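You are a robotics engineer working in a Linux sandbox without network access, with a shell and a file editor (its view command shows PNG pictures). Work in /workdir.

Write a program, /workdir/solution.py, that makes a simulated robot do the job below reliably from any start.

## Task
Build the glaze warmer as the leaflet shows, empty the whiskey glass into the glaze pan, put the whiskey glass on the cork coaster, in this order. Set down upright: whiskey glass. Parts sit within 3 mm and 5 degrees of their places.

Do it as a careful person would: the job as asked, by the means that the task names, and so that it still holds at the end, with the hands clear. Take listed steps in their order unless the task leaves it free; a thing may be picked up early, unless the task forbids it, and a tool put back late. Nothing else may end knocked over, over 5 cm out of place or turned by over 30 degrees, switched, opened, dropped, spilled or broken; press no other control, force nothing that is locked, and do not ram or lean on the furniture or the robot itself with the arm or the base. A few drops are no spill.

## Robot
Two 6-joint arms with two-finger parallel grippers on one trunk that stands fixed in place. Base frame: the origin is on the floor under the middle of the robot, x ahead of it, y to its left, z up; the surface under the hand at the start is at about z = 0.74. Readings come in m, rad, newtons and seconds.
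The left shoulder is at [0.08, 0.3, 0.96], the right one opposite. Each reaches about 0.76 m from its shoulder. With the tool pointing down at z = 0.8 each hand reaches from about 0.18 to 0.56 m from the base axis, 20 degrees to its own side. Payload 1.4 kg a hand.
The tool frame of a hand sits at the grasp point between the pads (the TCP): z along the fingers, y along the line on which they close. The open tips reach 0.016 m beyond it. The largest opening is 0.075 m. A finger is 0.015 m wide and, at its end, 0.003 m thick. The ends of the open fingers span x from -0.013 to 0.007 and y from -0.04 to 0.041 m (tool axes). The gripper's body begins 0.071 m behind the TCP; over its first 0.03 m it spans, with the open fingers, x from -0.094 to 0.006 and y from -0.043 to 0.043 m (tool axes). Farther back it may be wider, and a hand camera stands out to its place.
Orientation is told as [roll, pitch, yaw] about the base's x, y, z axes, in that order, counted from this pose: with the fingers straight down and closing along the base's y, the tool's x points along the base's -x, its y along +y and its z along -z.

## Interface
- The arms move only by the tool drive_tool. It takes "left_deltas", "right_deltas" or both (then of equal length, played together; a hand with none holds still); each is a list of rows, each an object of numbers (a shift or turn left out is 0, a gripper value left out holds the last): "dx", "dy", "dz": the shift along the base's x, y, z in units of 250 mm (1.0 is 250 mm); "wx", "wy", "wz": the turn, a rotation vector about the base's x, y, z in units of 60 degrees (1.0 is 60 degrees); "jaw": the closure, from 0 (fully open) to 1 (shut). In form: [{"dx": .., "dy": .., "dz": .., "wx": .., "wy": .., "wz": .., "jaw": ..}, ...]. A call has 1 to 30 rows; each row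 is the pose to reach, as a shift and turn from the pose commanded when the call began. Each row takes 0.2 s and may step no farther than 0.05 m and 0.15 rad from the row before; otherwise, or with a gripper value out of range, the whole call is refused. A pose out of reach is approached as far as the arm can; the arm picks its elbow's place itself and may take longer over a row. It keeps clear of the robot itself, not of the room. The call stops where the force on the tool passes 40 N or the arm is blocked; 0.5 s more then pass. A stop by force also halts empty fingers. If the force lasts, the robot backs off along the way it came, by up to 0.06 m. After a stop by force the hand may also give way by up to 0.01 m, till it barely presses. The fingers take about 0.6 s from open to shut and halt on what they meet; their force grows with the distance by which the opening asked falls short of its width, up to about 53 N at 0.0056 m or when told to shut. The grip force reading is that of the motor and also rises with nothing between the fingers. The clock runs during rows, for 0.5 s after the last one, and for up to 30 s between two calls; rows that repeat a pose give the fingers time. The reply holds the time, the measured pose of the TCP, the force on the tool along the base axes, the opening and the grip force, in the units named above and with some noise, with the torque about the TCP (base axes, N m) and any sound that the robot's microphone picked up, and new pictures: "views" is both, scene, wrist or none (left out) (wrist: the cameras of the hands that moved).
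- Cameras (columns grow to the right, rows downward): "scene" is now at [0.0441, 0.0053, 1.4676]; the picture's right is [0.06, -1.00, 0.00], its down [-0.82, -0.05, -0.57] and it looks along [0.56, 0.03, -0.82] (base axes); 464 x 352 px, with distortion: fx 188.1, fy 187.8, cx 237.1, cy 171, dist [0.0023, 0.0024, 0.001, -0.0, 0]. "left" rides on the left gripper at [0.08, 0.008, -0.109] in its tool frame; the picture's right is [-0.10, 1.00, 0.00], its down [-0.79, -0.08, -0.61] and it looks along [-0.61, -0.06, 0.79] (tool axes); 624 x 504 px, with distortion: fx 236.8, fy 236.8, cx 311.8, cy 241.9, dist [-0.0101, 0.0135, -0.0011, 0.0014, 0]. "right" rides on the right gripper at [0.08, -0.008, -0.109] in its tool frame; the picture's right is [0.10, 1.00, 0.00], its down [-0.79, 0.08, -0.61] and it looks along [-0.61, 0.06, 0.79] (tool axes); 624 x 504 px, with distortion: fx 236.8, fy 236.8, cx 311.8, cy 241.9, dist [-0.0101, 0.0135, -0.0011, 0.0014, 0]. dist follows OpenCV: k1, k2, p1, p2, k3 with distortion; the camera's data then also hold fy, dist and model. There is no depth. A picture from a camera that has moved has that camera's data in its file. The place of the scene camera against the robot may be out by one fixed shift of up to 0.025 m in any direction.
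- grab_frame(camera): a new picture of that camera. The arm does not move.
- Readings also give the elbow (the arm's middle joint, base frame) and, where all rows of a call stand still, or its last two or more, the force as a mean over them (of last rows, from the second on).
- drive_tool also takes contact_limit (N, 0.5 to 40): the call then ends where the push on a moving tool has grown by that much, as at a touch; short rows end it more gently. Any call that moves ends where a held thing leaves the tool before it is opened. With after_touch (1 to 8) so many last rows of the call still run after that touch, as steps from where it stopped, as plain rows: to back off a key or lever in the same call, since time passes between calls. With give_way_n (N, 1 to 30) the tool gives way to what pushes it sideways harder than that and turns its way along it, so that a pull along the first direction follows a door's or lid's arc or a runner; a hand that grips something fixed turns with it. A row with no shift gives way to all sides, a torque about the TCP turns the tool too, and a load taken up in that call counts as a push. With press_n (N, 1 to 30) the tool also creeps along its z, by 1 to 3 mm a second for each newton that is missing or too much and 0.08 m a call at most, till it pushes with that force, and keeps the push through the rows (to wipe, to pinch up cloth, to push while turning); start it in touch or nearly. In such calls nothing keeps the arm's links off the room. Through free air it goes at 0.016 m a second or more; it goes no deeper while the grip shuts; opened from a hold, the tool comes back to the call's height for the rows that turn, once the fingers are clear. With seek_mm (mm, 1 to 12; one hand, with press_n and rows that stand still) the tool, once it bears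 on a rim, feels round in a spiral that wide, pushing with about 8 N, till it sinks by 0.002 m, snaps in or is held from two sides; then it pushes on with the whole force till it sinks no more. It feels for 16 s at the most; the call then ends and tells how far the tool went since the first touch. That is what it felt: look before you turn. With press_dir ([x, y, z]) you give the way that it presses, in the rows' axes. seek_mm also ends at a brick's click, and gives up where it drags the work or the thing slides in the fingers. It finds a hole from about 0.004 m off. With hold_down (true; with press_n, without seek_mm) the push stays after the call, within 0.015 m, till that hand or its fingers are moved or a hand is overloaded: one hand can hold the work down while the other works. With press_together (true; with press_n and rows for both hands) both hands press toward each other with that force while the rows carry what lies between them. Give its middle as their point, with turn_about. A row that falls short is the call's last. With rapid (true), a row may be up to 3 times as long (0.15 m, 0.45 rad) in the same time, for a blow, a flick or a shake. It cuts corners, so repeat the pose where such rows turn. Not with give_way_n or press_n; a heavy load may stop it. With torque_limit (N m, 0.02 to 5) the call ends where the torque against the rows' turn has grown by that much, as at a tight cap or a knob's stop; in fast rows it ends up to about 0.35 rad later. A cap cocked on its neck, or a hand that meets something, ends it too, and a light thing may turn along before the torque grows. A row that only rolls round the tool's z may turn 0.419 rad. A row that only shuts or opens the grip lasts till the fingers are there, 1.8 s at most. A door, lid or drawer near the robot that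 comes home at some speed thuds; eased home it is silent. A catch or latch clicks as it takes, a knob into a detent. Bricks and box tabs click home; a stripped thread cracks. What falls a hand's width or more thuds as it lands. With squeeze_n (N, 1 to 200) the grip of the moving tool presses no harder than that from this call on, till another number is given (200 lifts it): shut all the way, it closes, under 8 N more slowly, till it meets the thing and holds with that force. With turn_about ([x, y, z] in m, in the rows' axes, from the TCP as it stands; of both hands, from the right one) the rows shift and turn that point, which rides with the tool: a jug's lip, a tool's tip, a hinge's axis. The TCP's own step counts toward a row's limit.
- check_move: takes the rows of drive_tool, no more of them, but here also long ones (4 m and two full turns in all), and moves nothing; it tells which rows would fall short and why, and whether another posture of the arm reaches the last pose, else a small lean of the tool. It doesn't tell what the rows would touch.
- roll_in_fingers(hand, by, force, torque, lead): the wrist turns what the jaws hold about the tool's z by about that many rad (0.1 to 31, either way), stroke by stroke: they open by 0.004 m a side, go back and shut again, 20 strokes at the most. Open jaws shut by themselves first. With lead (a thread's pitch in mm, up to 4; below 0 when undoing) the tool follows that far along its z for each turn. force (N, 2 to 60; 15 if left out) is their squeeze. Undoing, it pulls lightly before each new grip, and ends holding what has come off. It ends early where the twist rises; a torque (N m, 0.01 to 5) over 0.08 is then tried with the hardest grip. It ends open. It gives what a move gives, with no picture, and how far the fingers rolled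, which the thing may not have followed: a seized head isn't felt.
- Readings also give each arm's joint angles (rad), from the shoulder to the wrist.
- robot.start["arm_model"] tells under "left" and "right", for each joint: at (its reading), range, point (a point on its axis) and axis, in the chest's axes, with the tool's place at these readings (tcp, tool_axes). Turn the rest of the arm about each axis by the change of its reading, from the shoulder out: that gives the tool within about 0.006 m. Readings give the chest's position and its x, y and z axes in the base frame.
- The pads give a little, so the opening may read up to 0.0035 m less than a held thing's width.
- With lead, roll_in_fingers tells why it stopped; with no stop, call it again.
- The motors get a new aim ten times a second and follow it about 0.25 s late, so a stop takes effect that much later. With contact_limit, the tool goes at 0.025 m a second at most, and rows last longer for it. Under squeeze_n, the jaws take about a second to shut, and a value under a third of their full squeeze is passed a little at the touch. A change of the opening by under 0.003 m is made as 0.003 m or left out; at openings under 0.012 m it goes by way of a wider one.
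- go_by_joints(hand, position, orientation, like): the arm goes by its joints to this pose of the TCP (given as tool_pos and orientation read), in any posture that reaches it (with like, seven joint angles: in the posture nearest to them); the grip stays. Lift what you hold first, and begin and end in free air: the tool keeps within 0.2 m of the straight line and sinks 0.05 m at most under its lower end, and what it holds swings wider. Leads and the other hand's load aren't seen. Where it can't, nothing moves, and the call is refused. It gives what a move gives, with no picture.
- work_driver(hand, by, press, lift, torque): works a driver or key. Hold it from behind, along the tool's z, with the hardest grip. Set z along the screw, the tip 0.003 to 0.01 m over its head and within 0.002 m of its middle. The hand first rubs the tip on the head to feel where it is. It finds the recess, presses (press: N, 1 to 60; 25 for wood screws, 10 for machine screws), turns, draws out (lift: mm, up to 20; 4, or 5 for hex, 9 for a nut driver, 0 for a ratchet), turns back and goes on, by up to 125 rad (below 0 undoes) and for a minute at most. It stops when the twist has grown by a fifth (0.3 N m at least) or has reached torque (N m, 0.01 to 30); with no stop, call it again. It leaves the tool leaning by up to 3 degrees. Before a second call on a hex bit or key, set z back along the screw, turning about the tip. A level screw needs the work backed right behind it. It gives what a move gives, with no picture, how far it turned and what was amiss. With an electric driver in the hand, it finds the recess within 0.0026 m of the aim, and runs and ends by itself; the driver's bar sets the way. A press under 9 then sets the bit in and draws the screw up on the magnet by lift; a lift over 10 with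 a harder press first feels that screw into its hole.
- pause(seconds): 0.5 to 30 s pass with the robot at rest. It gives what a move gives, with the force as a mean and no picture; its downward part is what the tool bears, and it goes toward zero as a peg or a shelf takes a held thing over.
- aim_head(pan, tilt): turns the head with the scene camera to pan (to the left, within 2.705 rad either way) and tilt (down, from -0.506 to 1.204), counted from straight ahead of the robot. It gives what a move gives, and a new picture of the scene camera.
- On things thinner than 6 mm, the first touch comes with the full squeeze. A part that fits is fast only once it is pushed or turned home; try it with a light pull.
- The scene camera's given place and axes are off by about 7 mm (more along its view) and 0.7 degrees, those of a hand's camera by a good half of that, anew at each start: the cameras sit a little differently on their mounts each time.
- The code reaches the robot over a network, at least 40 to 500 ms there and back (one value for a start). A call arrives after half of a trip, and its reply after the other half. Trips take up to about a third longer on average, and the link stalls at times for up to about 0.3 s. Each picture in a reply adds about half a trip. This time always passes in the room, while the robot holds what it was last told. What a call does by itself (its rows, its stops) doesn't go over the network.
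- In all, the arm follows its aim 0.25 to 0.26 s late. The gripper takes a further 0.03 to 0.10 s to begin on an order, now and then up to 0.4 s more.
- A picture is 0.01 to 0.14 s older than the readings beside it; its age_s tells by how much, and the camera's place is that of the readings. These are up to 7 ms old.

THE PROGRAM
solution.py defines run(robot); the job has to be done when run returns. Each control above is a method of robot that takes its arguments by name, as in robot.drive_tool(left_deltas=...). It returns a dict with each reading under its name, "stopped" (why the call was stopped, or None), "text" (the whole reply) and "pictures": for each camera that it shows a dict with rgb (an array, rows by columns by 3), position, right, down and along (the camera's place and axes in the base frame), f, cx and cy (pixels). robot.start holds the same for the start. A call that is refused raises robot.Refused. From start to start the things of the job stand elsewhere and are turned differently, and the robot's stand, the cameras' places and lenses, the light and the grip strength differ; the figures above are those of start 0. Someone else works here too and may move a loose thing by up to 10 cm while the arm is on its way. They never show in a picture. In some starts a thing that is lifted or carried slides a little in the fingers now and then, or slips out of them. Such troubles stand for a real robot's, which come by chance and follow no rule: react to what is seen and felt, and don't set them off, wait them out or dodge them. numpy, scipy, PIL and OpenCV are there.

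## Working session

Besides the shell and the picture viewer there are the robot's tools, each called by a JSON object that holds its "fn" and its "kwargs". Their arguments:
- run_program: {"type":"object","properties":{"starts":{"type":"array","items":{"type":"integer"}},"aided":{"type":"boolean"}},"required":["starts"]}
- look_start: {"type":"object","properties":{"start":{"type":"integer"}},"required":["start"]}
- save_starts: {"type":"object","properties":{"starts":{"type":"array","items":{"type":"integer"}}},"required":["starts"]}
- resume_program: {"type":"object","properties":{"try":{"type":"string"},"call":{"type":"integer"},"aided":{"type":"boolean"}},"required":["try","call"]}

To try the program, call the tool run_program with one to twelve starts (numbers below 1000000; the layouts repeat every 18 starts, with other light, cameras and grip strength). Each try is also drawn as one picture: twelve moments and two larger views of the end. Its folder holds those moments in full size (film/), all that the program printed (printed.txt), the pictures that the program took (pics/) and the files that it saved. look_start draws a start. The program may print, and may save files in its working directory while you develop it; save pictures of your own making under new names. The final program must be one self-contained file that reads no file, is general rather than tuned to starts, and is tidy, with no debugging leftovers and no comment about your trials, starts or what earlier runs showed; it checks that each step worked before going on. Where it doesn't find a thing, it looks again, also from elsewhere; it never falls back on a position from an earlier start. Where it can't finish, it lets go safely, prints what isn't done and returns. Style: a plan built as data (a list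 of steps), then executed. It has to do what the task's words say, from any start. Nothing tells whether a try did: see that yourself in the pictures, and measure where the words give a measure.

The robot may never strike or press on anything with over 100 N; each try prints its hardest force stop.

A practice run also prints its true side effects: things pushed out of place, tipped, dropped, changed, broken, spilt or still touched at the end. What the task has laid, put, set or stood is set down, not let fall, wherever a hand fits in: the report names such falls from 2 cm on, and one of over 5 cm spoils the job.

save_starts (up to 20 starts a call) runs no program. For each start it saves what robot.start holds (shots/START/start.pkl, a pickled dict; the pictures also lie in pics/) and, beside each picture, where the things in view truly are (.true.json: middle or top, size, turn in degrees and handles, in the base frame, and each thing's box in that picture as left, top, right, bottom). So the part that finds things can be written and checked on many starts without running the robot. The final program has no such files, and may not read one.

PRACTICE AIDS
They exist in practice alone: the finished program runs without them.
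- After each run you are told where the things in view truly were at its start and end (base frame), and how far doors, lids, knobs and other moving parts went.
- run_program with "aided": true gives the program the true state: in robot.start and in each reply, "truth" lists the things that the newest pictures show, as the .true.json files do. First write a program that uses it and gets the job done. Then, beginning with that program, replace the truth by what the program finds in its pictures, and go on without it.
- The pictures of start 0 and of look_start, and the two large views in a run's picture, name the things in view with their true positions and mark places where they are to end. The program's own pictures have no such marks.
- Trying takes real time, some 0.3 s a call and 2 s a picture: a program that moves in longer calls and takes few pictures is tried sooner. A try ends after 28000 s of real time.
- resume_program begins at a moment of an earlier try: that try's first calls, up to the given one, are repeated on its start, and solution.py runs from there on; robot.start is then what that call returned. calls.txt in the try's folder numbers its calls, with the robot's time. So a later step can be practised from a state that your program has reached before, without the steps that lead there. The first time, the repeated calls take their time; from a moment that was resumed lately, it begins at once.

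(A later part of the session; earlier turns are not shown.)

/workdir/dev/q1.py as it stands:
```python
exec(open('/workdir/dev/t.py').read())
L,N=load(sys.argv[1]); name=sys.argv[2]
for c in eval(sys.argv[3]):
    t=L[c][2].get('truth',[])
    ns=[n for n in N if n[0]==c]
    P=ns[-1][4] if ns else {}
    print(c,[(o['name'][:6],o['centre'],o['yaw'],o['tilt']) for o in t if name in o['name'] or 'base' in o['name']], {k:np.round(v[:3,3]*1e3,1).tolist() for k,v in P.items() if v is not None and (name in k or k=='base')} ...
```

View /workdir/runs/017_start2/film.png

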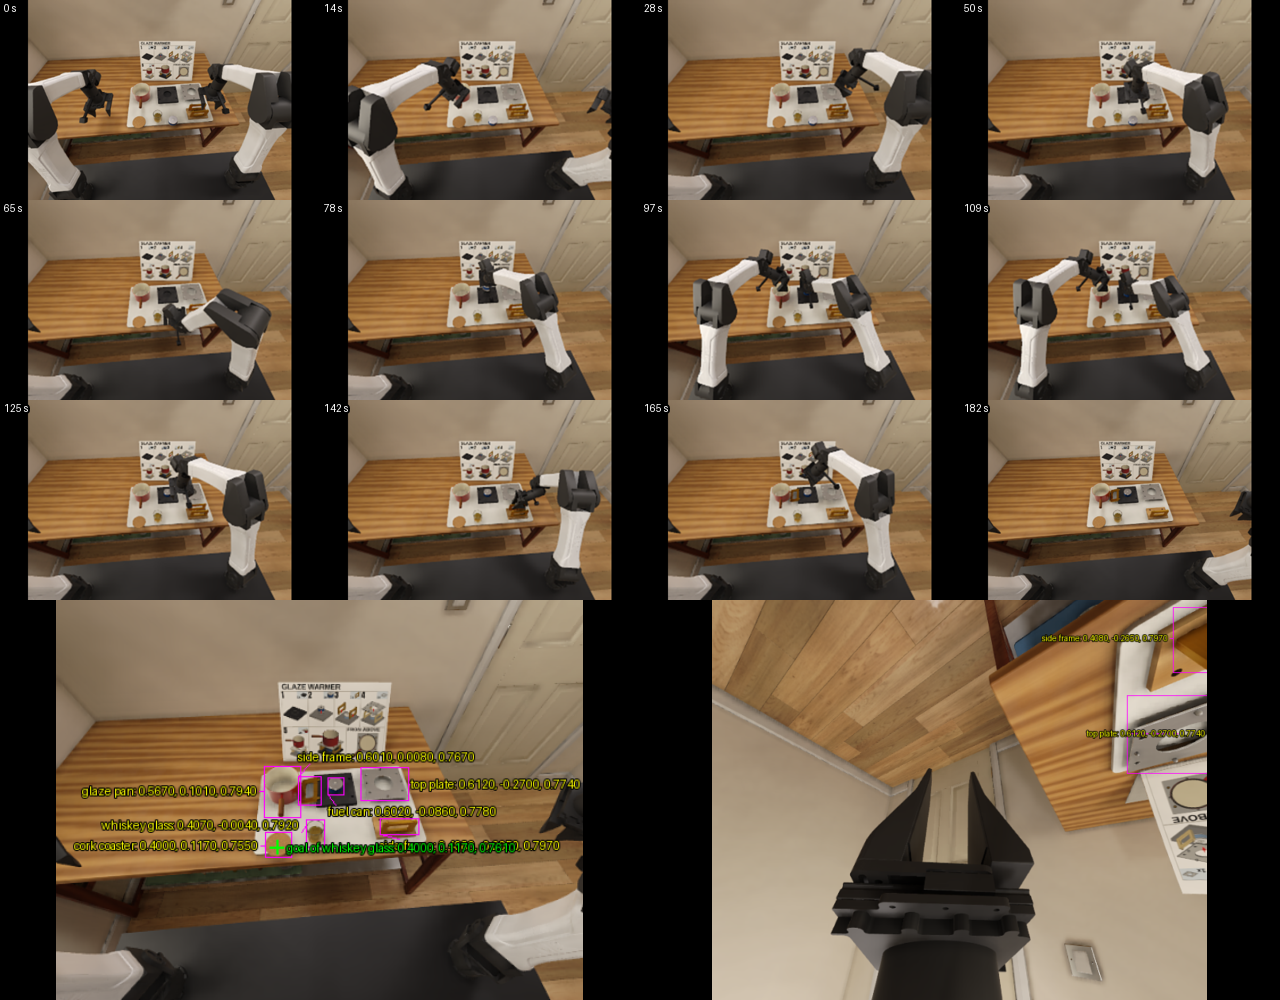

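```bash
cd /workdir && export OMP_NUM_THREADS=1 OPENBLAS_NUM_THREADS=1; for s in 12 13 17; do awk '/-- seat pan/{f=1} /empty the/{f=0} f' runs/017_start$s/dbg.txt | grep -E "ease|measured|pan share" | tail -7 | cut -c1-130; done; awk -F'[][]' '$2>=58 && $2<=110' runs/017_start14/dbg.txt | grep -E "TROUBLE|measured|ease|--" | cut -c1-100 | head -32;  awk -F'[][]' '$2>=225 && $2<=262' runs/017_start14/dbg.txt | grep -E "TROUBLE|glass share|ease|--|fingers" | cut -c1-130; python3 dev/q1.py 017_start14 frame "[66,67,71,72,78,79,84]" | cut -c1-220
```

```text
[175] ease right () (-0.0 -0.2 13.6 mm, -0.1 0.2 -0.1 deg) F [ 0.   0.4 -3.5]
[176] ease right () (-1.3 -0.6 3.5 mm, 0.2 -0.0 0.0 deg) F [-0.3  0.1 -3.3]
[177] ease right (5.3,) (-1.2 0.4 -0.6 mm, 0.4 -0.3 -0.1 deg) F [-1.1 -0.6  0.9]
[179]   fit [178, 179] pan share 0.74 of 192 (0.4 -0.7 0.1 mm, 0.1 -0.2 0.5 deg) sd (0.3 0.3 0.2 mm, 0.2 0.1 0.2 deg)
[179] measured (-0.6 -0.6 -0.1 mm, 0.5 -0.5 0.5 deg)
[180] ease right () (-0.7 -0.8 -0.5 mm, 0.2 -0.3 0.4 deg) F [-0.8 -0.9  0.4]
[181] ease right () (-0.8 -0.3 -0.6 mm, 0.3 -0.2 0.5 deg) F [-0.8 -0.5  0.9]
[176] ease right () (-0.2 0.9 15.5 mm, -0.0 -0.1 0.0 deg) F [-0.2 -0.8 -2.7]
[178]   fit [177, 178] pan share 0.81 of 157 (-0.0 -0.0 0.1 mm, 0.1 -0.0 -0.1 deg) sd (0.2 0.2 0.2 mm, 0.2 0.2 0.4 deg)
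[178] measured (-0.2 0.5 15.8 mm, 0.1 -0.1 0.0 deg)
[179] ease right () (-0.6 -0.7 4.4 mm, 0.2 0.1 -0.1 deg) F [-0.2 -0.6 -3. ]
[180] ease right (5.3,) (-0.6 -1.5 -0.6 mm, 0.3 -0.0 -0.2 deg) F [-1.6  0.3  1.4]
[182]   fit [181, 182] pan share 0.76 of 159 (0.1 0.1 0.5 mm, 0.3 -0.4 0.3 deg) sd (0.2 0.2 0.2 mm, 0.2 0.2 0.4 deg)
[182] measured (-0.0 -0.9 0.2 mm, 0.6 -0.4 0.1 deg)
[168] ease left () (-0.3 0.4 14.3 mm, -0.0 0.2 0.2 deg) F [-0.3  0.1 -4.2]
[169] ease left () (-0.0 -1.2 2.5 mm, -0.1 -0.1 -0.0 deg) F [-0.5  0.7 -3.3]
[170] ease left (5.3,) (-1.7 -1.1 -0.3 mm, -0.1 -0.1 -0.2 deg) F [0.1 0.7 1. ]
[172]   fit [171, 172] pan share 0.86 of 174 (0.9 0.9 0.7 mm, -0.0 0.0 -0.2 deg) sd (0.2 0.2 0.1 mm, 0.1 0.1 0.2 deg)
[172]   fit [172] pan share 0.92 of 73 (0.0 -0.3 0.2 mm, -0.1 0.0 0.0 deg) sd (0.6 0.8 0.5 mm, 0.2 0.2 0.3 deg)
[172] measured (-0.8 -0.4 0.4 mm, -0.2 0.1 -0.4 deg)
[173] ease left () (0.1 0.8 0.5 mm, -0.3 -0.0 -0.3 deg) F [0.8 0.4 1.1]
[59] measured 
[59] -- seat far frame left grip z-lean 39
[62] ease left () (-7.0 -0.3 51.2 mm, 2.7 0.9 -0.4 deg) F [ 0.9  0.1 -1.9]
[63] measured (-8.5 -2.0 49.7 mm, 2.8 1.2 -0.3 deg)
[64] ease left () (-1.8 1.3 14.8 mm, 0.0 0.2 0.2 deg) F [-1.1  0.8 -3.2]
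[65] ease left () (0.7 -0.3 15.7 mm, -0.1 -0.0 -0.3 deg) F [-0.7  0.7 -2.8]
[66] measured (0.4 -0.6 15.1 mm, -0.0 0.3 -0.3 deg)
[67] ease left () (3.8 -2.0 11.2 mm, -0.4 -0.8 -0.0 deg) F [-1.   0.3 -1.3]
[69] ease left () (-1.2 1.0 13.4 mm, 0.3 0.4 0.1 deg) F [-1.4  0.2 -2.1]
[70] measured (-1.4 1.2 13.6 mm, 0.3 0.4 0.0 deg)
[71] ease left () (0.7 -1.6 17.5 mm, -0.2 -0.2 -0.2 deg) F [ 0.1  0.  -3.2]
[72] ease left () (0.0 1.1 14.3 mm, -0.0 -0.0 -0.1 deg) F [ 0.  -1.4 -2.7]
[73] ease left () (0.4 -0.0 9.8 mm, 0.1 -0.4 0.2 deg) F [-1.8  0.   1.3]
[75] ease left () (0.7 0.9 14.7 mm, 0.1 0.0 0.4 deg) F [ 0.1  0.3 -3. ]
[76] measured (-0.1 -0.0 14.3 mm, 0.2 0.2 0.4 deg)
[77] ease left () (-1.1 0.4 8.9 mm, 0.2 -0.4 1.5 deg) F [-1.   0.6 -2.2]
[79] ease left () (-1.2 0.6 15.9 mm, 0.2 0.4 -0.1 deg) F [ 0.8 -0.3 -2.7]
[80] measured (-1.8 0.5 15.4 mm, 0.2 0.6 -0.1 deg)
[81] ease left () (3.3 -0.8 17.4 mm, -0.1 -0.5 2.4 deg) F [-0.8  0.6 -2.8]
[82] ease left () (-0.5 2.2 15.3 mm, -0.0 0.2 2.4 deg) F [-0.8  0.8 -2.7]
[83] ease left () (1.6 -1.5 16.0 mm, -0.2 -0.3 2.2 deg) F [ 1.5 -1.3 -3. ]
[84] ease left () (5.6 -1.4 11.8 mm, -0.5 -0.7 2.3 deg) F [-0.2 -0.3 -2.3]
[85] TROUBLE the far frame does not go into its place
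[86] -- seat far frame left grip z-lean 40
[88] ease left () (-2.8 3.1 48.3 mm, 0.5 0.8 0.0 deg) F [-2.2  1.5 -3.4]
[91] measured (-1.4 1.2 47.1 mm, 0.4 -0.1 0.1 deg)
[92] ease left () (-1.4 0.5 14.4 mm, 0.1 0.0 0.0 deg) F [-0.1 -0.3 -3.6]
[94] measured (-2.0 0.7 14.1 mm, 0.0 0.5 0.0 deg)
[95] ease left () (1.7 -1.5 15.2 mm, -0.1 -0.2 0.0 deg) F [ 0.3 -0.2 -2.3]
[96] ease left () (-2.0 1.2 10.4 mm, 0.1 0.7 -0.3 deg) F [ 0.5  0.  -4.3]
[97] ease left () (0.4 -0.4 16.7 mm, -0.0 -0.1 0.1 deg) F [ 1.6 -0.2 -3.5]
[98] ease left () (1.4 -0.3 9.3 mm, -0.1 -0.6 0.1 deg) F [ 0.  -1.1 -1.6]
[225] fingers left 0.0748 0.0 [-0.5  0.5 -0.2]
[226] ease left () err (-0.7 0.4 2.9 mm, 0.6 -0.3 -0.1 deg) F [-0.4 -0.6 -1.2]
[227]   fit [227] glass share 0.62 of 71 (0.4 -0.2 0.9 mm, -0.2 0.3 0.0 deg) sd (0.8 0.6 0.2 mm, 0.3 0.3 2.0 deg)
[227]   fit [227] glass share 0.62 of 71 (0.4 -0.2 0.9 mm, -0.2 0.3 0.0 deg) sd (0.8 0.6 0.2 mm, 0.3 0.3 2.0 deg)
[229] ease left () err (1.0 -0.7 0.6 mm, 0.0 0.0 0.0 deg) F [-1.1  0.6 -0.9]
[230] fingers left 0.0515 31.0 [-0.1 -0.3  0. ]
[231] ease left (-2.0,) err (0.7 -1.2 0.9 mm, -0.2 -0.2 0.0 deg) F [0.5 0.  0.4]
[233]   fit [233] glass share 0.93 of 35 (-1.2 -0.1 -0.0 mm, 0.8 -0.6 -0.0 deg) sd (0.4 0.4 0.1 mm, 0.4 0.5 0.8 deg)
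[236] ease left () err (-4.7 0.7 -7.6 mm, 0.6 3.1 0.6 deg) F [-0.5  0.3 -1.7]
[237] ease left () err (2.6 -1.3 -3.0 mm, -0.1 0.2 -0.1 deg) F [-0.3 -0.1 -1.5]
[238]   fit [238] glass share 0.96 of 35 (1.5 -3.1 -0.2 mm, -2.7 -1.5 0.0 deg) sd (0.3 0.4 0.1 mm, 0.4 0.4 0.8 deg)
[238] TROUBLE the glass cannot be tipped as it is held
[238] -- seat glass left grip z-lean 59
[240] ease left () (-1.1 1.1 66.5 mm, -0.5 -0.5 -0.1 deg) F [ 0.   0.9 -0.6]
[241]   fit [241] glass share 0.87 of 35 (-0.2 0.1 -0.0 mm, -0.2 -0.1 0.0 deg) sd (0.4 0.4 0.1 mm, 0.5 0.6 0.8 deg)
[242] ease left () (-0.8 -0.1 8.1 mm, 0.1 0.0 -0.1 deg) F [ 0.8  0.1 -2.2]
[243]   fit [243] glass share 0.95 of 35 (0.3 -0.1 0.0 mm, 0.3 0.0 -0.0 deg) sd (0.3 0.4 0.1 mm, 0.4 0.5 0.8 deg)
[244] ease left () (-0.6 0.9 4.9 mm, -0.1 -0.2 0.1 deg) F [-0.2  0.5 -1.9]
[245] ease left () (1.3 -0.4 1.8 mm, -0.1 -0.4 -0.1 deg) F [-0.6  0.4 -1.6]
[246] ease left (3.5,) (2.0 -1.1 0.3 mm, -0.4 -0.5 -0.2 deg) F [-0.1 -0.2  1.4]
[247]   fit [247] glass share 0.83 of 35 (-0.7 1.1 -0.1 mm, 0.2 0.2 0.0 deg) sd (0.3 0.4 0.1 mm, 0.4 0.5 0.8 deg)
[248] fingers left 0.0746 0.0 [0.5 0.7 0.4]
[252]   fit [250, 252] glass share 0.75 of 179 (-1.3 3.6 1.2 mm, -0.1 0.2 -0.0 deg) sd (0.3 0.3 0.1 mm, 0.2 0.2 2.0 deg)
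[254]   fit [254] glass share 0.80 of 100 (2.0 0.5 -1.3 mm, 0.4 0.2 0.0 deg) sd (0.5 0.5 0.5 mm, 0.3 0.3 2.0 deg)
[256] fingers left 0.0746 0.0 [-0.5 -0.1  0.9]
[257] ease left () err (-4.0 -0.6 -5.9 mm, 0.3 1.0 -0.2 deg) F [1.4 0.5 0. ]
[258]   fit [258] glass share 0.62 of 71 (-0.9 2.7 1.5 mm, -0.3 -0.2 -0.0 deg) sd (0.4 1.3 0.3 mm, 0.3 0.3 2.0 deg)
[258]   fit [258] glass share 0.63 of 71 (-0.2 1.5 0.4 mm, -0.0 -0.1 -0.0 deg) sd (0.4 0.9 0.2 mm, 0.3 0.3 2.0 deg)
[260] ease left () err (0.3 1.4 -0.3 mm, 0.1 -0.0 0.2 deg) F [-1.7 -0.2 -0.7]
[261] fingers left 0.0528 30.4 [ 0.8  0.7 -0.3]
[262] ease left (-2.0,) err (0.4 0.1 0.5 mm, 0.2 -0.1 0.0 deg) F [ 0.4 -0.7 -0.9]
66 [('side f', [0.358, -0.165, 0.797], 0.0, 0), ('side f', [0.553, 0.074, 0.813], 89.0, 0), ('warmer', [0.552, 0.015, 0.76], -90.0, 0)] {'base': [551.0, 22.6, 752.0], 'near frame': [355.6, -156.0, 766.3], 'far frame': [5
67 [('side f', [0.358, -0.165, 0.797], 0.0, 0), ('side f', [0.556, 0.073, 0.81], 90.0, 1), ('warmer', [0.552, 0.015, 0.76], -90.0, 0)] {}
71 [('side f', [0.358, -0.165, 0.797], 0.0, 0), ('side f', [0.553, 0.073, 0.816], 89.0, 1), ('warmer', [0.552, 0.015, 0.76], -90.0, 0)] {}
72 [('side f', [0.358, -0.165, 0.797], 0.0, 0), ('side f', [0.552, 0.075, 0.812], 90.0, 0), ('warmer', [0.552, 0.015, 0.76], -90.0, 0)] {}
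78 [('side f', [0.358, -0.165, 0.797], 0.0, 0), ('side f', [0.551, 0.076, 0.808], 91.0, 0), ('warmer', [0.552, 0.015, 0.76], -90.0, 0)] {}
79 [('side f', [0.358, -0.165, 0.797], 0.0, 0), ('side f', [0.551, 0.075, 0.813], 90.0, 0), ('warmer', [0.552, 0.015, 0.76], -90.0, 0)] {}
84 [('side f', [0.358, -0.165, 0.797], 0.0, 0), ('side f', [0.558, 0.074, 0.81], 92.0, 1), ('warmer', [0.552, 0.015, 0.76], -90.0, 0)] {}
```

```bash
cd /workdir; ls; wc -l src/*.py; cat build.sh; cat src/10_geometry.py src/20_shapes.py
```

```text
__pycache__
build.sh
dev
pics
runs
shots
solution.py
src
start0
v
  129 src/10_geometry.py
  358 src/20_shapes.py
  249 src/30_vision.py
  114 src/40_kinematics.py
  222 src/50_arm.py
  172 src/60_bench.py
  168 src/70_looking.py
  124 src/75_grips.py
  258 src/80_handling.py
   56 src/90_plan.py
 1850 total
#!/bin/bash
cd /workdir; if [ -n "$1" ]; then cat src/*.py dev/rec.py "$@" > solution.py; else cat src/*.py > solution.py; fi; python3 -m py_compile solution.py
"""Builds the glaze warmer, empties the whiskey glass into its pan and sets the glass on the coaster.

Every part has a small 3D model whose edges are fitted to the pictures. The board and the parts on
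it calibrate each arm as it works; a part in the hand is measured against the warmer and steered
into its place. Lengths are in metres, poses are 4 x 4 matrices in the base frame, or stacks of them.
"""
import itertools
from collections import defaultdict, namedtuple
from contextlib import suppress

import cv2
import numpy as np
from scipy.spatial.transform import Rotation

# ------------------------------------------------------------------------------------------ poses

X_AXIS, Y_AXIS, UP = np.eye(3)
DEG = np.pi / 180
FINGERS_DOWN = np.diag([-1.0, 1.0, -1.0])
inverse = np.linalg.inv


def norm(v):
    return np.linalg.norm(v, axis=-1)


def unit(v):
    v = np.asarray(v, float)
    return v / (norm(v)[..., None] + 1e-12)


def wrap(angle):
    return (angle + np.pi) % (2 * np.pi) - np.pi


def times(amounts, vector):
    return np.asarray(amounts, float)[..., None] * vector


def turn(vector):
    vector = np.asarray(vector, float)
    return Rotation.from_rotvec(vector.reshape(-1, 3)).as_matrix().reshape(vector.shape + (3,))


def turn_vector(R):
    return Rotation.from_matrix(R.reshape(-1, 3, 3)).as_rotvec().reshape(R.shape[:-1])


def pose(position=(0, 0, 0), R=np.eye(3)):
    T = np.zeros(np.broadcast_shapes(np.shape(position)[:-1], R.shape[:-2]) + (4, 4))
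    T[..., :3, :3], T[..., :3, 3], T[..., 3, 3] = R, position, 1
    return T


def origin(T):
    return T[..., :3, 3]


def axes(T):
    return T[..., :3, :3]


def upright(position=(0, 0, 0), yaw=0.0):
    return pose(position, turn(times(yaw, UP)))


def carry(T, points):
    """One point, or a list of points, given in the frame T."""
    points = np.asarray(points, float)
    if points.ndim == 1:
        return axes(T) @ points + origin(T)
    return points @ axes(T).swapaxes(-1, -2) + origin(T)[..., None, :]


def shifted(T, by):
    return pose(origin(T) + by, axes(T))


def nudged(T, twist):
    """T shifted by twist[:3] and turned about its own origin by twist[3:], in base axes."""
    return pose(origin(T) + twist[..., :3], turn(twist[..., 3:]) @ axes(T))


def twist_between(A, B):
    """The twist that nudges A onto B."""
    return np.concatenate([origin(B) - origin(A), turn_vector(axes(B) @ axes(A).swapaxes(-1, -2))], -1)


def yaw_of(T):
    return np.arctan2(T[..., 1, 0] - T[..., 0, 1], T[..., 0, 0] + T[..., 1, 1])


def heading_of(T):
    """The way that a tool's fingers lean."""
    return np.arctan2(-T[..., 0, 1], T[..., 1, 1])


def tilt_of(T):
    return np.arccos(np.clip(T[..., 2, 2], -1, 1))


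def tool_axes(heading, lean, roll=0.0):
    """Fingers leaning from straight down towards a heading, then rolled about that heading."""
    return turn(times(heading, UP)) @ turn(times(roll, X_AXIS)) @ turn(times(lean, -Y_AXIS)) @ FINGERS_DOWN


def orthonormal(R):
    u, _, vt = np.linalg.svd(R)
    return u @ vt


def spread(shift, angle, frame=np.eye(3)):
    """Covariance of a twist from standard deviations along and about the axes of a frame."""
    root = np.kron(np.eye(2), frame) @ np.diag(np.r_[np.ones(3) * shift, np.ones(3) * angle] + 1e-6)
    return root @ root.T


def spread_about(pivot, T, shift, angle):
    """Covariance of the twist of T if it shifts along and turns about the axes of a pivot."""
    lever = np.eye(6)
    lever[:3, 3:] = np.cross(np.eye(3), origin(T) - origin(pivot)).T
    return lever @ spread(shift, angle, axes(pivot)) @ lever.T


def combinations(*choices):
    """Every combination of the given values, as one array for each kind."""
    return np.array(list(itertools.product(*choices)), float).T


# ----------------------------------------------------------------------------------------- shapes

TABLE_Z, BOARD_Z, RAIL_HEIGHT, RACK_HEIGHT = 0.740, 0.752, 0.016, 0.014
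BASE_HEIGHT, RECESS_DEPTH = 0.017, 0.011
PEG_ALONG, PEG_ACROSS, PEG_LENGTH = 0.042, 0.060, 0.009
FRAME_HEIGHT, PLATE_THICKNESS = 0.062, 0.004
PAN_RADIUS, PAN_HEIGHT = 0.061, 0.078
GLASS_RADIUS, GLASS_HEIGHT, COASTER_HEIGHT = 0.027, 0.080, 0.006
HANDLE = np.array([[0.084, 0, 0.0681], [0.152, 0, 0.0767]])

# How red, green and blue change on crossing an edge inwards; ANY takes every change of colour.
DARK = -np.ones(3) / 3
YELLOW = np.array([0.5, 0.5, -1.0])
BLUE = np.array([-1.0, 0.0, 1.0])
RED = np.array([1.0, -0.7, -0.3])
ANY = np.zeros(3)

# Columns of a table of edge samples. A sample shows where both of its faces look at the camera.
AT, ALONG, INWARD, FACE, OTHER_FACE, COLOUR = (slice(i, i + 3) for i in range(0, 18, 3))
WEIGHT = 18


def edge_table(at, along, inward, face, other_face, colour, weight):
    columns = [np.broadcast_to(c, at.shape) for c in (at, along, inward, face, other_face, colour)]
    return np.hstack(columns + [np.full((len(at), 1), float(weight))])


def carry_edges(T, edges):
    moved = edges.copy()
    moved[:, :15] = (edges[:, :15].reshape(-1, 3) @ T[:3, :3].T).reshape(-1, 15)
    moved[:, AT] += T[:3, 3]
    return moved


def line(a, b, count, margin=0.06):
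    a, b = np.array(a, float), np.array(b, float)
    return a + np.linspace(margin, 1 - margin, count)[:, None] * (b - a), unit(b - a)


def circle(centre, radius, count):
    """Points, tangents and outward normals of a level circle."""
    angle = (np.arange(count) + 0.5) * 2 * np.pi / count
    out = np.c_[np.cos(angle), np.sin(angle), np.zeros(count)]
    return centre + radius * out, np.cross(UP, out), out


class Shape:
    """Edges that a camera can see on a part, and the solids that it fills."""

    def __init__(self):
        self.edges = np.zeros((0, 19))
        self.barrels = []
        self.solids = []
        self.shading = None
        self.tint = None

    def mark(self, at, along, inward, face, colour, weight=1.0, other_face=None):
        other_face = face if other_face is None else other_face
        self.edges = np.vstack([self.edges, edge_table(at, along, inward, face, other_face, colour, weight)])

    def corner(self, at, along, a, b, colour, from_a=1.0, from_b=1.0, crease=0.0):
        """The edge between faces a and b: an outline seen from either one, a crease from both."""
        if from_a:
            self.mark(at, along, -b, a, colour, from_a, -b)
        if from_b:
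            self.mark(at, along, -a, b, colour, from_b, -a)
        if crease:
            self.mark(at, along, -b, a, ANY, crease, b)

    def slab(self, half, bottom, top, colour, pitch, crease=0.0, foot=1.0):
        """The edges of a box round the z axis."""
        for out in (X_AXIS, Y_AXIS, -X_AXIS, -Y_AXIS):
            side = np.cross(UP, out)
            middle, reach = out * (np.abs(out[:2]) @ half), side * (np.abs(side[:2]) @ half)
            count = max(4, int(2 * norm(reach) / pitch))
            at, along = line(middle - reach, middle + reach, count, 0.06 if count > 4 else 0.25)
            self.corner(at + UP * top, along, UP, out, colour, crease=crease)
            self.corner(at + UP * bottom, along, out, -UP, colour, foot, foot)

    def disc(self, centre, radius, count, colour, weight=1.0):
        at, along, out = circle(np.array(centre, float), radius, count)
        self.mark(at, along, -out, UP, colour, weight)

    def hoop(self, z, radius, count, inward, colour, weight=1.0):
        at, along, out = circle(UP * z, radius, count)
        self.mark(at, along, inward, out, colour, weight)

    def barrel(self, a, b, radius, count, colour, weight=1.0, flare=0.0):
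        self.barrels.append((np.array(a, float), np.array(b, float), radius, count, colour, weight, flare))

    def box(self, low, high):
        low, high = np.array(low, float), np.array(high, float)
        self.solids.append((False, (low + high) / 2, (high - low) / 2))

    def drum(self, radius, bottom, top, at=(0, 0)):
        self.solids.append((True, np.r_[at, (bottom + top) / 2], np.array([radius, radius, (top - bottom) / 2])))

    def edges_from(self, eye):
        """All edge samples, with the outlines that the round parts show to an eye."""
        tables = [self.edges]
        for a, b, radius, count, colour, weight, flare in self.barrels:
            at, along = line(a, b, count, 0.1)
            radii = radius + flare * np.linspace(0.1, 0.9, count)
            across = eye - a - along * ((eye - a) @ along)
            if norm(across) > 1.2 * radius:
                near, side = radius / norm(across), np.cross(along, unit(across))
                for sign in (1, -1):
                    out = unit(across) * near + sign * side * np.sqrt(1 - near ** 2)
                    view = unit(eye - at)
                    tables.append(edge_table(at + times(radii, out), along, -out, view, view, colour, weight))
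        return np.vstack(tables)

    def distance(self, points):
        """Signed distance of points from the solids."""
        nearest = np.full(points.shape[:-1], np.inf)
        for round_, centre, half in self.solids:
            x, y, z = (np.abs(points[..., i] - centre[i]) for i in range(3))
            sides = [np.hypot(x, y) - half[0]] if round_ else [x - half[0], y - half[1]]
            d = np.array(sides + [z - half[2]])
            nearest = np.minimum(nearest, np.sqrt((np.maximum(d, 0) ** 2).sum(0)) + np.minimum(d.max(0), 0))
        return nearest

    def skin(self):
        """Points that cover the solids."""
        points = []
        for round_, centre, half in self.solids:
            x, y, z = (np.linspace(-h, h, 2 + int(h / 0.012)) for h in half)
            if round_:
                points += [circle(centre + UP * level, half[0], 4 + int(half[0] / 0.004))[0] for level in z]
            else:
                points.append(centre + combinations(x, y, z).T)
        return np.vstack(points)

    def hides(self, points, eye, grow, first=None):
        """Which points lie behind or in the (first so many) solids, grown by a margin, seen from an eye."""
        hidden = np.zeros(len(points), bool)
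        ray = eye - points + 1e-9
        for round_, centre, half in self.solids[:first]:
            start, half = points - centre, half + grow
            a, b = (-half - start) / ray, (half - start) / ray
            enter, leave = np.minimum(a, b).max(1), np.maximum(a, b).min(1)
            if round_:
                square = (ray[:, :2] ** 2).sum(1)
                middle = -(start[:, :2] * ray[:, :2]).sum(1) / square
                chord = np.sqrt(np.maximum(middle ** 2 - ((start[:, :2] ** 2).sum(1) - half[..., 0] ** 2) / square, 0))
                enter, leave = np.maximum(enter, middle - chord), np.minimum(leave, middle + chord)
            hidden |= (enter < leave) & (leave > 0) & (enter < 1)
        return hidden


class Balls:
    """A shape made of balls, each a centre and a radius."""

    def __init__(self, balls):
        self.centres, self.radii = balls[:, :3], balls[:, 3]

    def distance(self, points):
        squares = (points ** 2).sum(-1)[..., None] - 2 * points @ self.centres.T + (self.centres ** 2).sum(-1)
        return (np.sqrt(np.maximum(squares, 0)) - self.radii).min(-1)

    def hides(self, points, eye, grow):
        ray, out = (eye - points)[:, None], self.centres - points[:, None]
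        share = np.clip((out * ray).sum(-1) / (ray ** 2).sum(-1), 0, 1)
        return (norm(out - times(share, ray)) < self.radii + grow).any(-1)


def peg_holes():
    return [np.array([a * PEG_ALONG, b * PEG_ACROSS, 0]) for a in (-1, 1) for b in (-1, 1)]


def board_shape():
    s = Shape()
    s.slab((0.1697, 0.2798), -0.011, 0, -YELLOW, 0.012, foot=0.3)
    s.box((-0.170, -0.280, -0.012), (0.170, 0.280, 0))
    for rail in (0.020, 0.120):
        s.box((rail - 0.005, -0.235, 0), (rail + 0.005, -0.135, RAIL_HEIGHT))
    return s


def rack_shape():
    s = Shape()
    s.slab((0.065, 0.040), 0, 0.0136, YELLOW, 0.008, foot=0.0)
    s.box((-0.065, -0.040, 0), (0.065, 0.040, RACK_HEIGHT))
    return s


def block_shape(low, high):
    s = Shape()
    s.box(low, high)
    return s


def trunk_shape():
    """The robot's own deck with the mast of its head and both shoulders."""
    s = block_shape((-0.3, -0.47, 0.7), (0.17, 0.47, 0.87))
    s.drum(0.05, 0.87, 1.5, (-0.035, 0))
    for side in (1, -1):
        s.drum(0.06, 0.87, 1.02, (0.06, side * 0.3))
    return s


def base_shape():
    s = Shape()
    s.slab((0.0727, 0.0727), 0.0035, BASE_HEIGHT, DARK, 0.006, crease=0.4, foot=0.8)
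    for hole in peg_holes():
        s.disc(hole + UP * BASE_HEIGHT, 0.0044, 10, DARK)
    at, along, out = circle(UP * BASE_HEIGHT, 0.0288, 36)
    s.mark(at, along, -out, UP, DARK, 1.0, -out)
    s.box((-0.073, -0.073, 0), (0.073, 0.073, BASE_HEIGHT))
    return s


def can_shape():
    s = Shape()
    s.hoop(0.0137, 0.0281, 40, UP, BLUE)
    s.hoop(0.0344, 0.0281, 40, -UP, BLUE)
    s.barrel(UP * 0.0137, UP * 0.0344, 0.0281, 6, BLUE)
    at, along, out = circle(UP * 0.0396, 0.0272, 40)
    s.mark(at, along, -out, UP, ANY, 0.7, -out)
    s.drum(0.028, 0, 0.040)
    return s


def frame_shape():
    """Long axis along x, origin under the middle of the lower bar."""
    s = Shape()
    lines = [(wall, (-half, 0, z), (half, 0, z), count) for wall, half, z, count in (
        (-UP, 0.037, 0.0005, 14), (UP, 0.028, 0.0148, 10), (-UP, 0.028, 0.0472, 10), (UP, 0.037, 0.0619, 14))]
    for side in (1, -1):
        lines += [(-side * X_AXIS, (side * 0.0362, 0, 0.023), (side * 0.0362, 0, 0.039), 4),
                  (side * X_AXIS, (side * 0.0539, 0, 0.002), (side * 0.0539, 0, 0.060), 12)]
        x = side * PEG_ALONG
        for z in (-0.007, FRAME_HEIGHT + 0.002):
            s.barrel((x, 0, z), (x, 0, z + 0.005), 0.0035, 3, YELLOW, 0.5)
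        s.drum(0.004, -PEG_LENGTH, FRAME_HEIGHT + PEG_LENGTH, (x, 0))
        s.box((side * 0.045 - 0.009, -0.004, 0), (side * 0.045 + 0.009, 0.004, FRAME_HEIGHT))
    for face, (wall, a, b, count) in itertools.product((Y_AXIS, -Y_AXIS), lines):
        at, along = line(a, b, count)
        s.corner(at + face * 0.004, along, face, wall, YELLOW, crease=0.4)
    s.box((-0.054, -0.004, 0), (0.054, 0.004, 0.015))
    s.box((-0.054, -0.004, 0.047), (0.054, 0.004, FRAME_HEIGHT))
    return s


def plate_shape():
    s = Shape()
    s.slab((0.0729, 0.0729), 0.0002, 0.0039, ANY, 0.006, crease=0.5)
    s.disc(UP * 0.0039, 0.0355, 40, ANY)
    at, along, out = circle(UP * 0.0002, 0.0355, 40)
    s.mark(at, along, -out, -out, ANY)
    for hole in peg_holes():
        s.disc(hole + UP * 0.0039, 0.0045, 10, ANY)
    s.box((-0.073, -0.073, 0), (0.073, 0.073, PLATE_THICKNESS))
    return s


def bowl_shape():
    s = Shape()
    s.disc(UP * 0.0782, 0.0604, 72, -RED)
    s.hoop(0.0024, 0.0587, 60, UP, RED)
    s.barrel(UP * 0.008, UP * 0.072, 0.0582, 8, RED, 0.3, flare=0.0027)
    s.drum(PAN_RADIUS, 0, PAN_HEIGHT)
    s.shading = 1
    return s


def pan_shape():
    """Origin under the middle of the bowl, handle along x."""
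    s = bowl_shape()
    s.barrel(*HANDLE, 0.0088, 14, ANY)
    s.barrel((0.063, 0, 0.0654), HANDLE[0], 0.0045, 4, RED)
    s.box((0.061, -0.009, 0.059), (0.152, 0.009, 0.086))
    return s


def glass_shape():
    s = Shape()
    s.disc(UP * GLASS_HEIGHT, 0.0269, 40, DARK)
    s.disc(UP * GLASS_HEIGHT, 0.0246, 40, -DARK)
    at, along, _ = circle(UP * GLASS_HEIGHT, 0.026, 24)
    s.mark(at, along, -UP, -UP, DARK)
    s.hoop(0.0003, 0.0245, 32, UP, ANY)
    s.barrel(UP * 0.008, UP * 0.060, 0.0252, 10, ANY, 0.5, flare=0.001)
    s.drum(GLASS_RADIUS, 0, GLASS_HEIGHT)
    s.shading = 0
    return s


def coaster_shape():
    s = Shape()
    at, along, out = circle(UP * 0.0053, 0.0419, 56)
    s.mark(at, along, -out, UP, ANY)
    s.drum(0.042, 0, COASTER_HEIGHT)
    s.tint = YELLOW
    return s


# Outline of each open finger of the right hand in tool axes: up the inner side, round the tip and
# down the outer side. The left hand is its mirror image.
FINGER_OUTLINES = 1e-3 * np.array([
    [[-48.0, -39.8, -32.7], [-9.9, -37.7, 12.0], [4.0, -38.3, 18.0], [5.7, -40.6, 16.4],
     [6.0, -45.3, -11.6], [4.9, -62.0, -48.5], [4.5, -62.3, -68.1]],
    [[-55.6, 39.6, -41.6], [-8.9, 37.0, 12.9], [4.1, 37.6, 17.5], [5.8, 39.8, 16.3],
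     [5.9, 44.6, -11.2], [6.3, 62.0, -53.4], [6.8, 61.5, -60.6]]])
WIDEST = 0.075


def finger_outlines(side, opening):
    outlines = FINGER_OUTLINES * [1, -side, 1]
    return outlines + np.sign(outlines) * Y_AXIS * (opening - WIDEST) / 2


def fingers_shape(side, opening):
    s = Shape()
    for outline in finger_outlines(side, opening):
        inside = outline[[0, 1, 4, 5]].mean(0)
        for a, b, count in zip(outline, outline[1:], (14, 4, 2, 8, 14, 6)):
            at, along = line(a, b, count, 0.3 if count == 2 else 0.12)
            s.mark(at, along, unit(inside - (a + b) / 2), np.array([0.6, 0, -0.8]), DARK)
    return s


def hand_balls(opening):
    """Balls (centre in tool axes, radius) that fill the fingers, and others for the body and camera."""
    finger = 1e-3 * np.array([[-7, 13, 2], [3, 15, 2], [-14, 3, 3], [3, 3, 3], [-24, -10, 4], [-10, -10, 4],
                              [2, -10, 4], [-34, -28, 8], [-18, -28, 8], [-2, -28, 8], [-42, -46, 12],
                              [-24, -46, 12], [-6, -46, 12], [-58, -62, 12], [-32, -62, 12], [-6, -62, 12]])
    x, z, radius = finger.T
    fingers = np.vstack([np.c_[x, sign * (opening / 2 + radius), z, radius] for sign in (1, -1)])
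    palm = combinations((-79, -56, -33, -9), (-47, -16, 16, 47), [-86], [15]).T
    rest = [[-44, 0, -115, 34], [-44, 0, -145, 34], [-44, 0, -166, 40],
            [86, 0, -117, 26], [55, 0, -130, 14], [25, 0, -135, 14]]
    return fingers, 1e-3 * np.vstack([palm, rest])


class Thing:
    """A shape with a name and a pose; the pose is None while the thing's place is not known."""

    def __init__(self, name, shape, where=None):
        self.name, self.shape, self.pose, self.last_pose = name, shape, where, None

    def lose(self):
        if self.pose is not None:
            self.pose, self.last_pose = None, self.pose

    @property
    def position(self):
        return origin(self.pose)

    @property
    def top(self):
        skin = carry(self.pose, self.shape.skin())
        return np.r_[skin[:, :2].mean(0), skin[:, 2].max()]

    def distance(self, points):
        return self.shape.distance(carry(inverse(self.pose), points))
```

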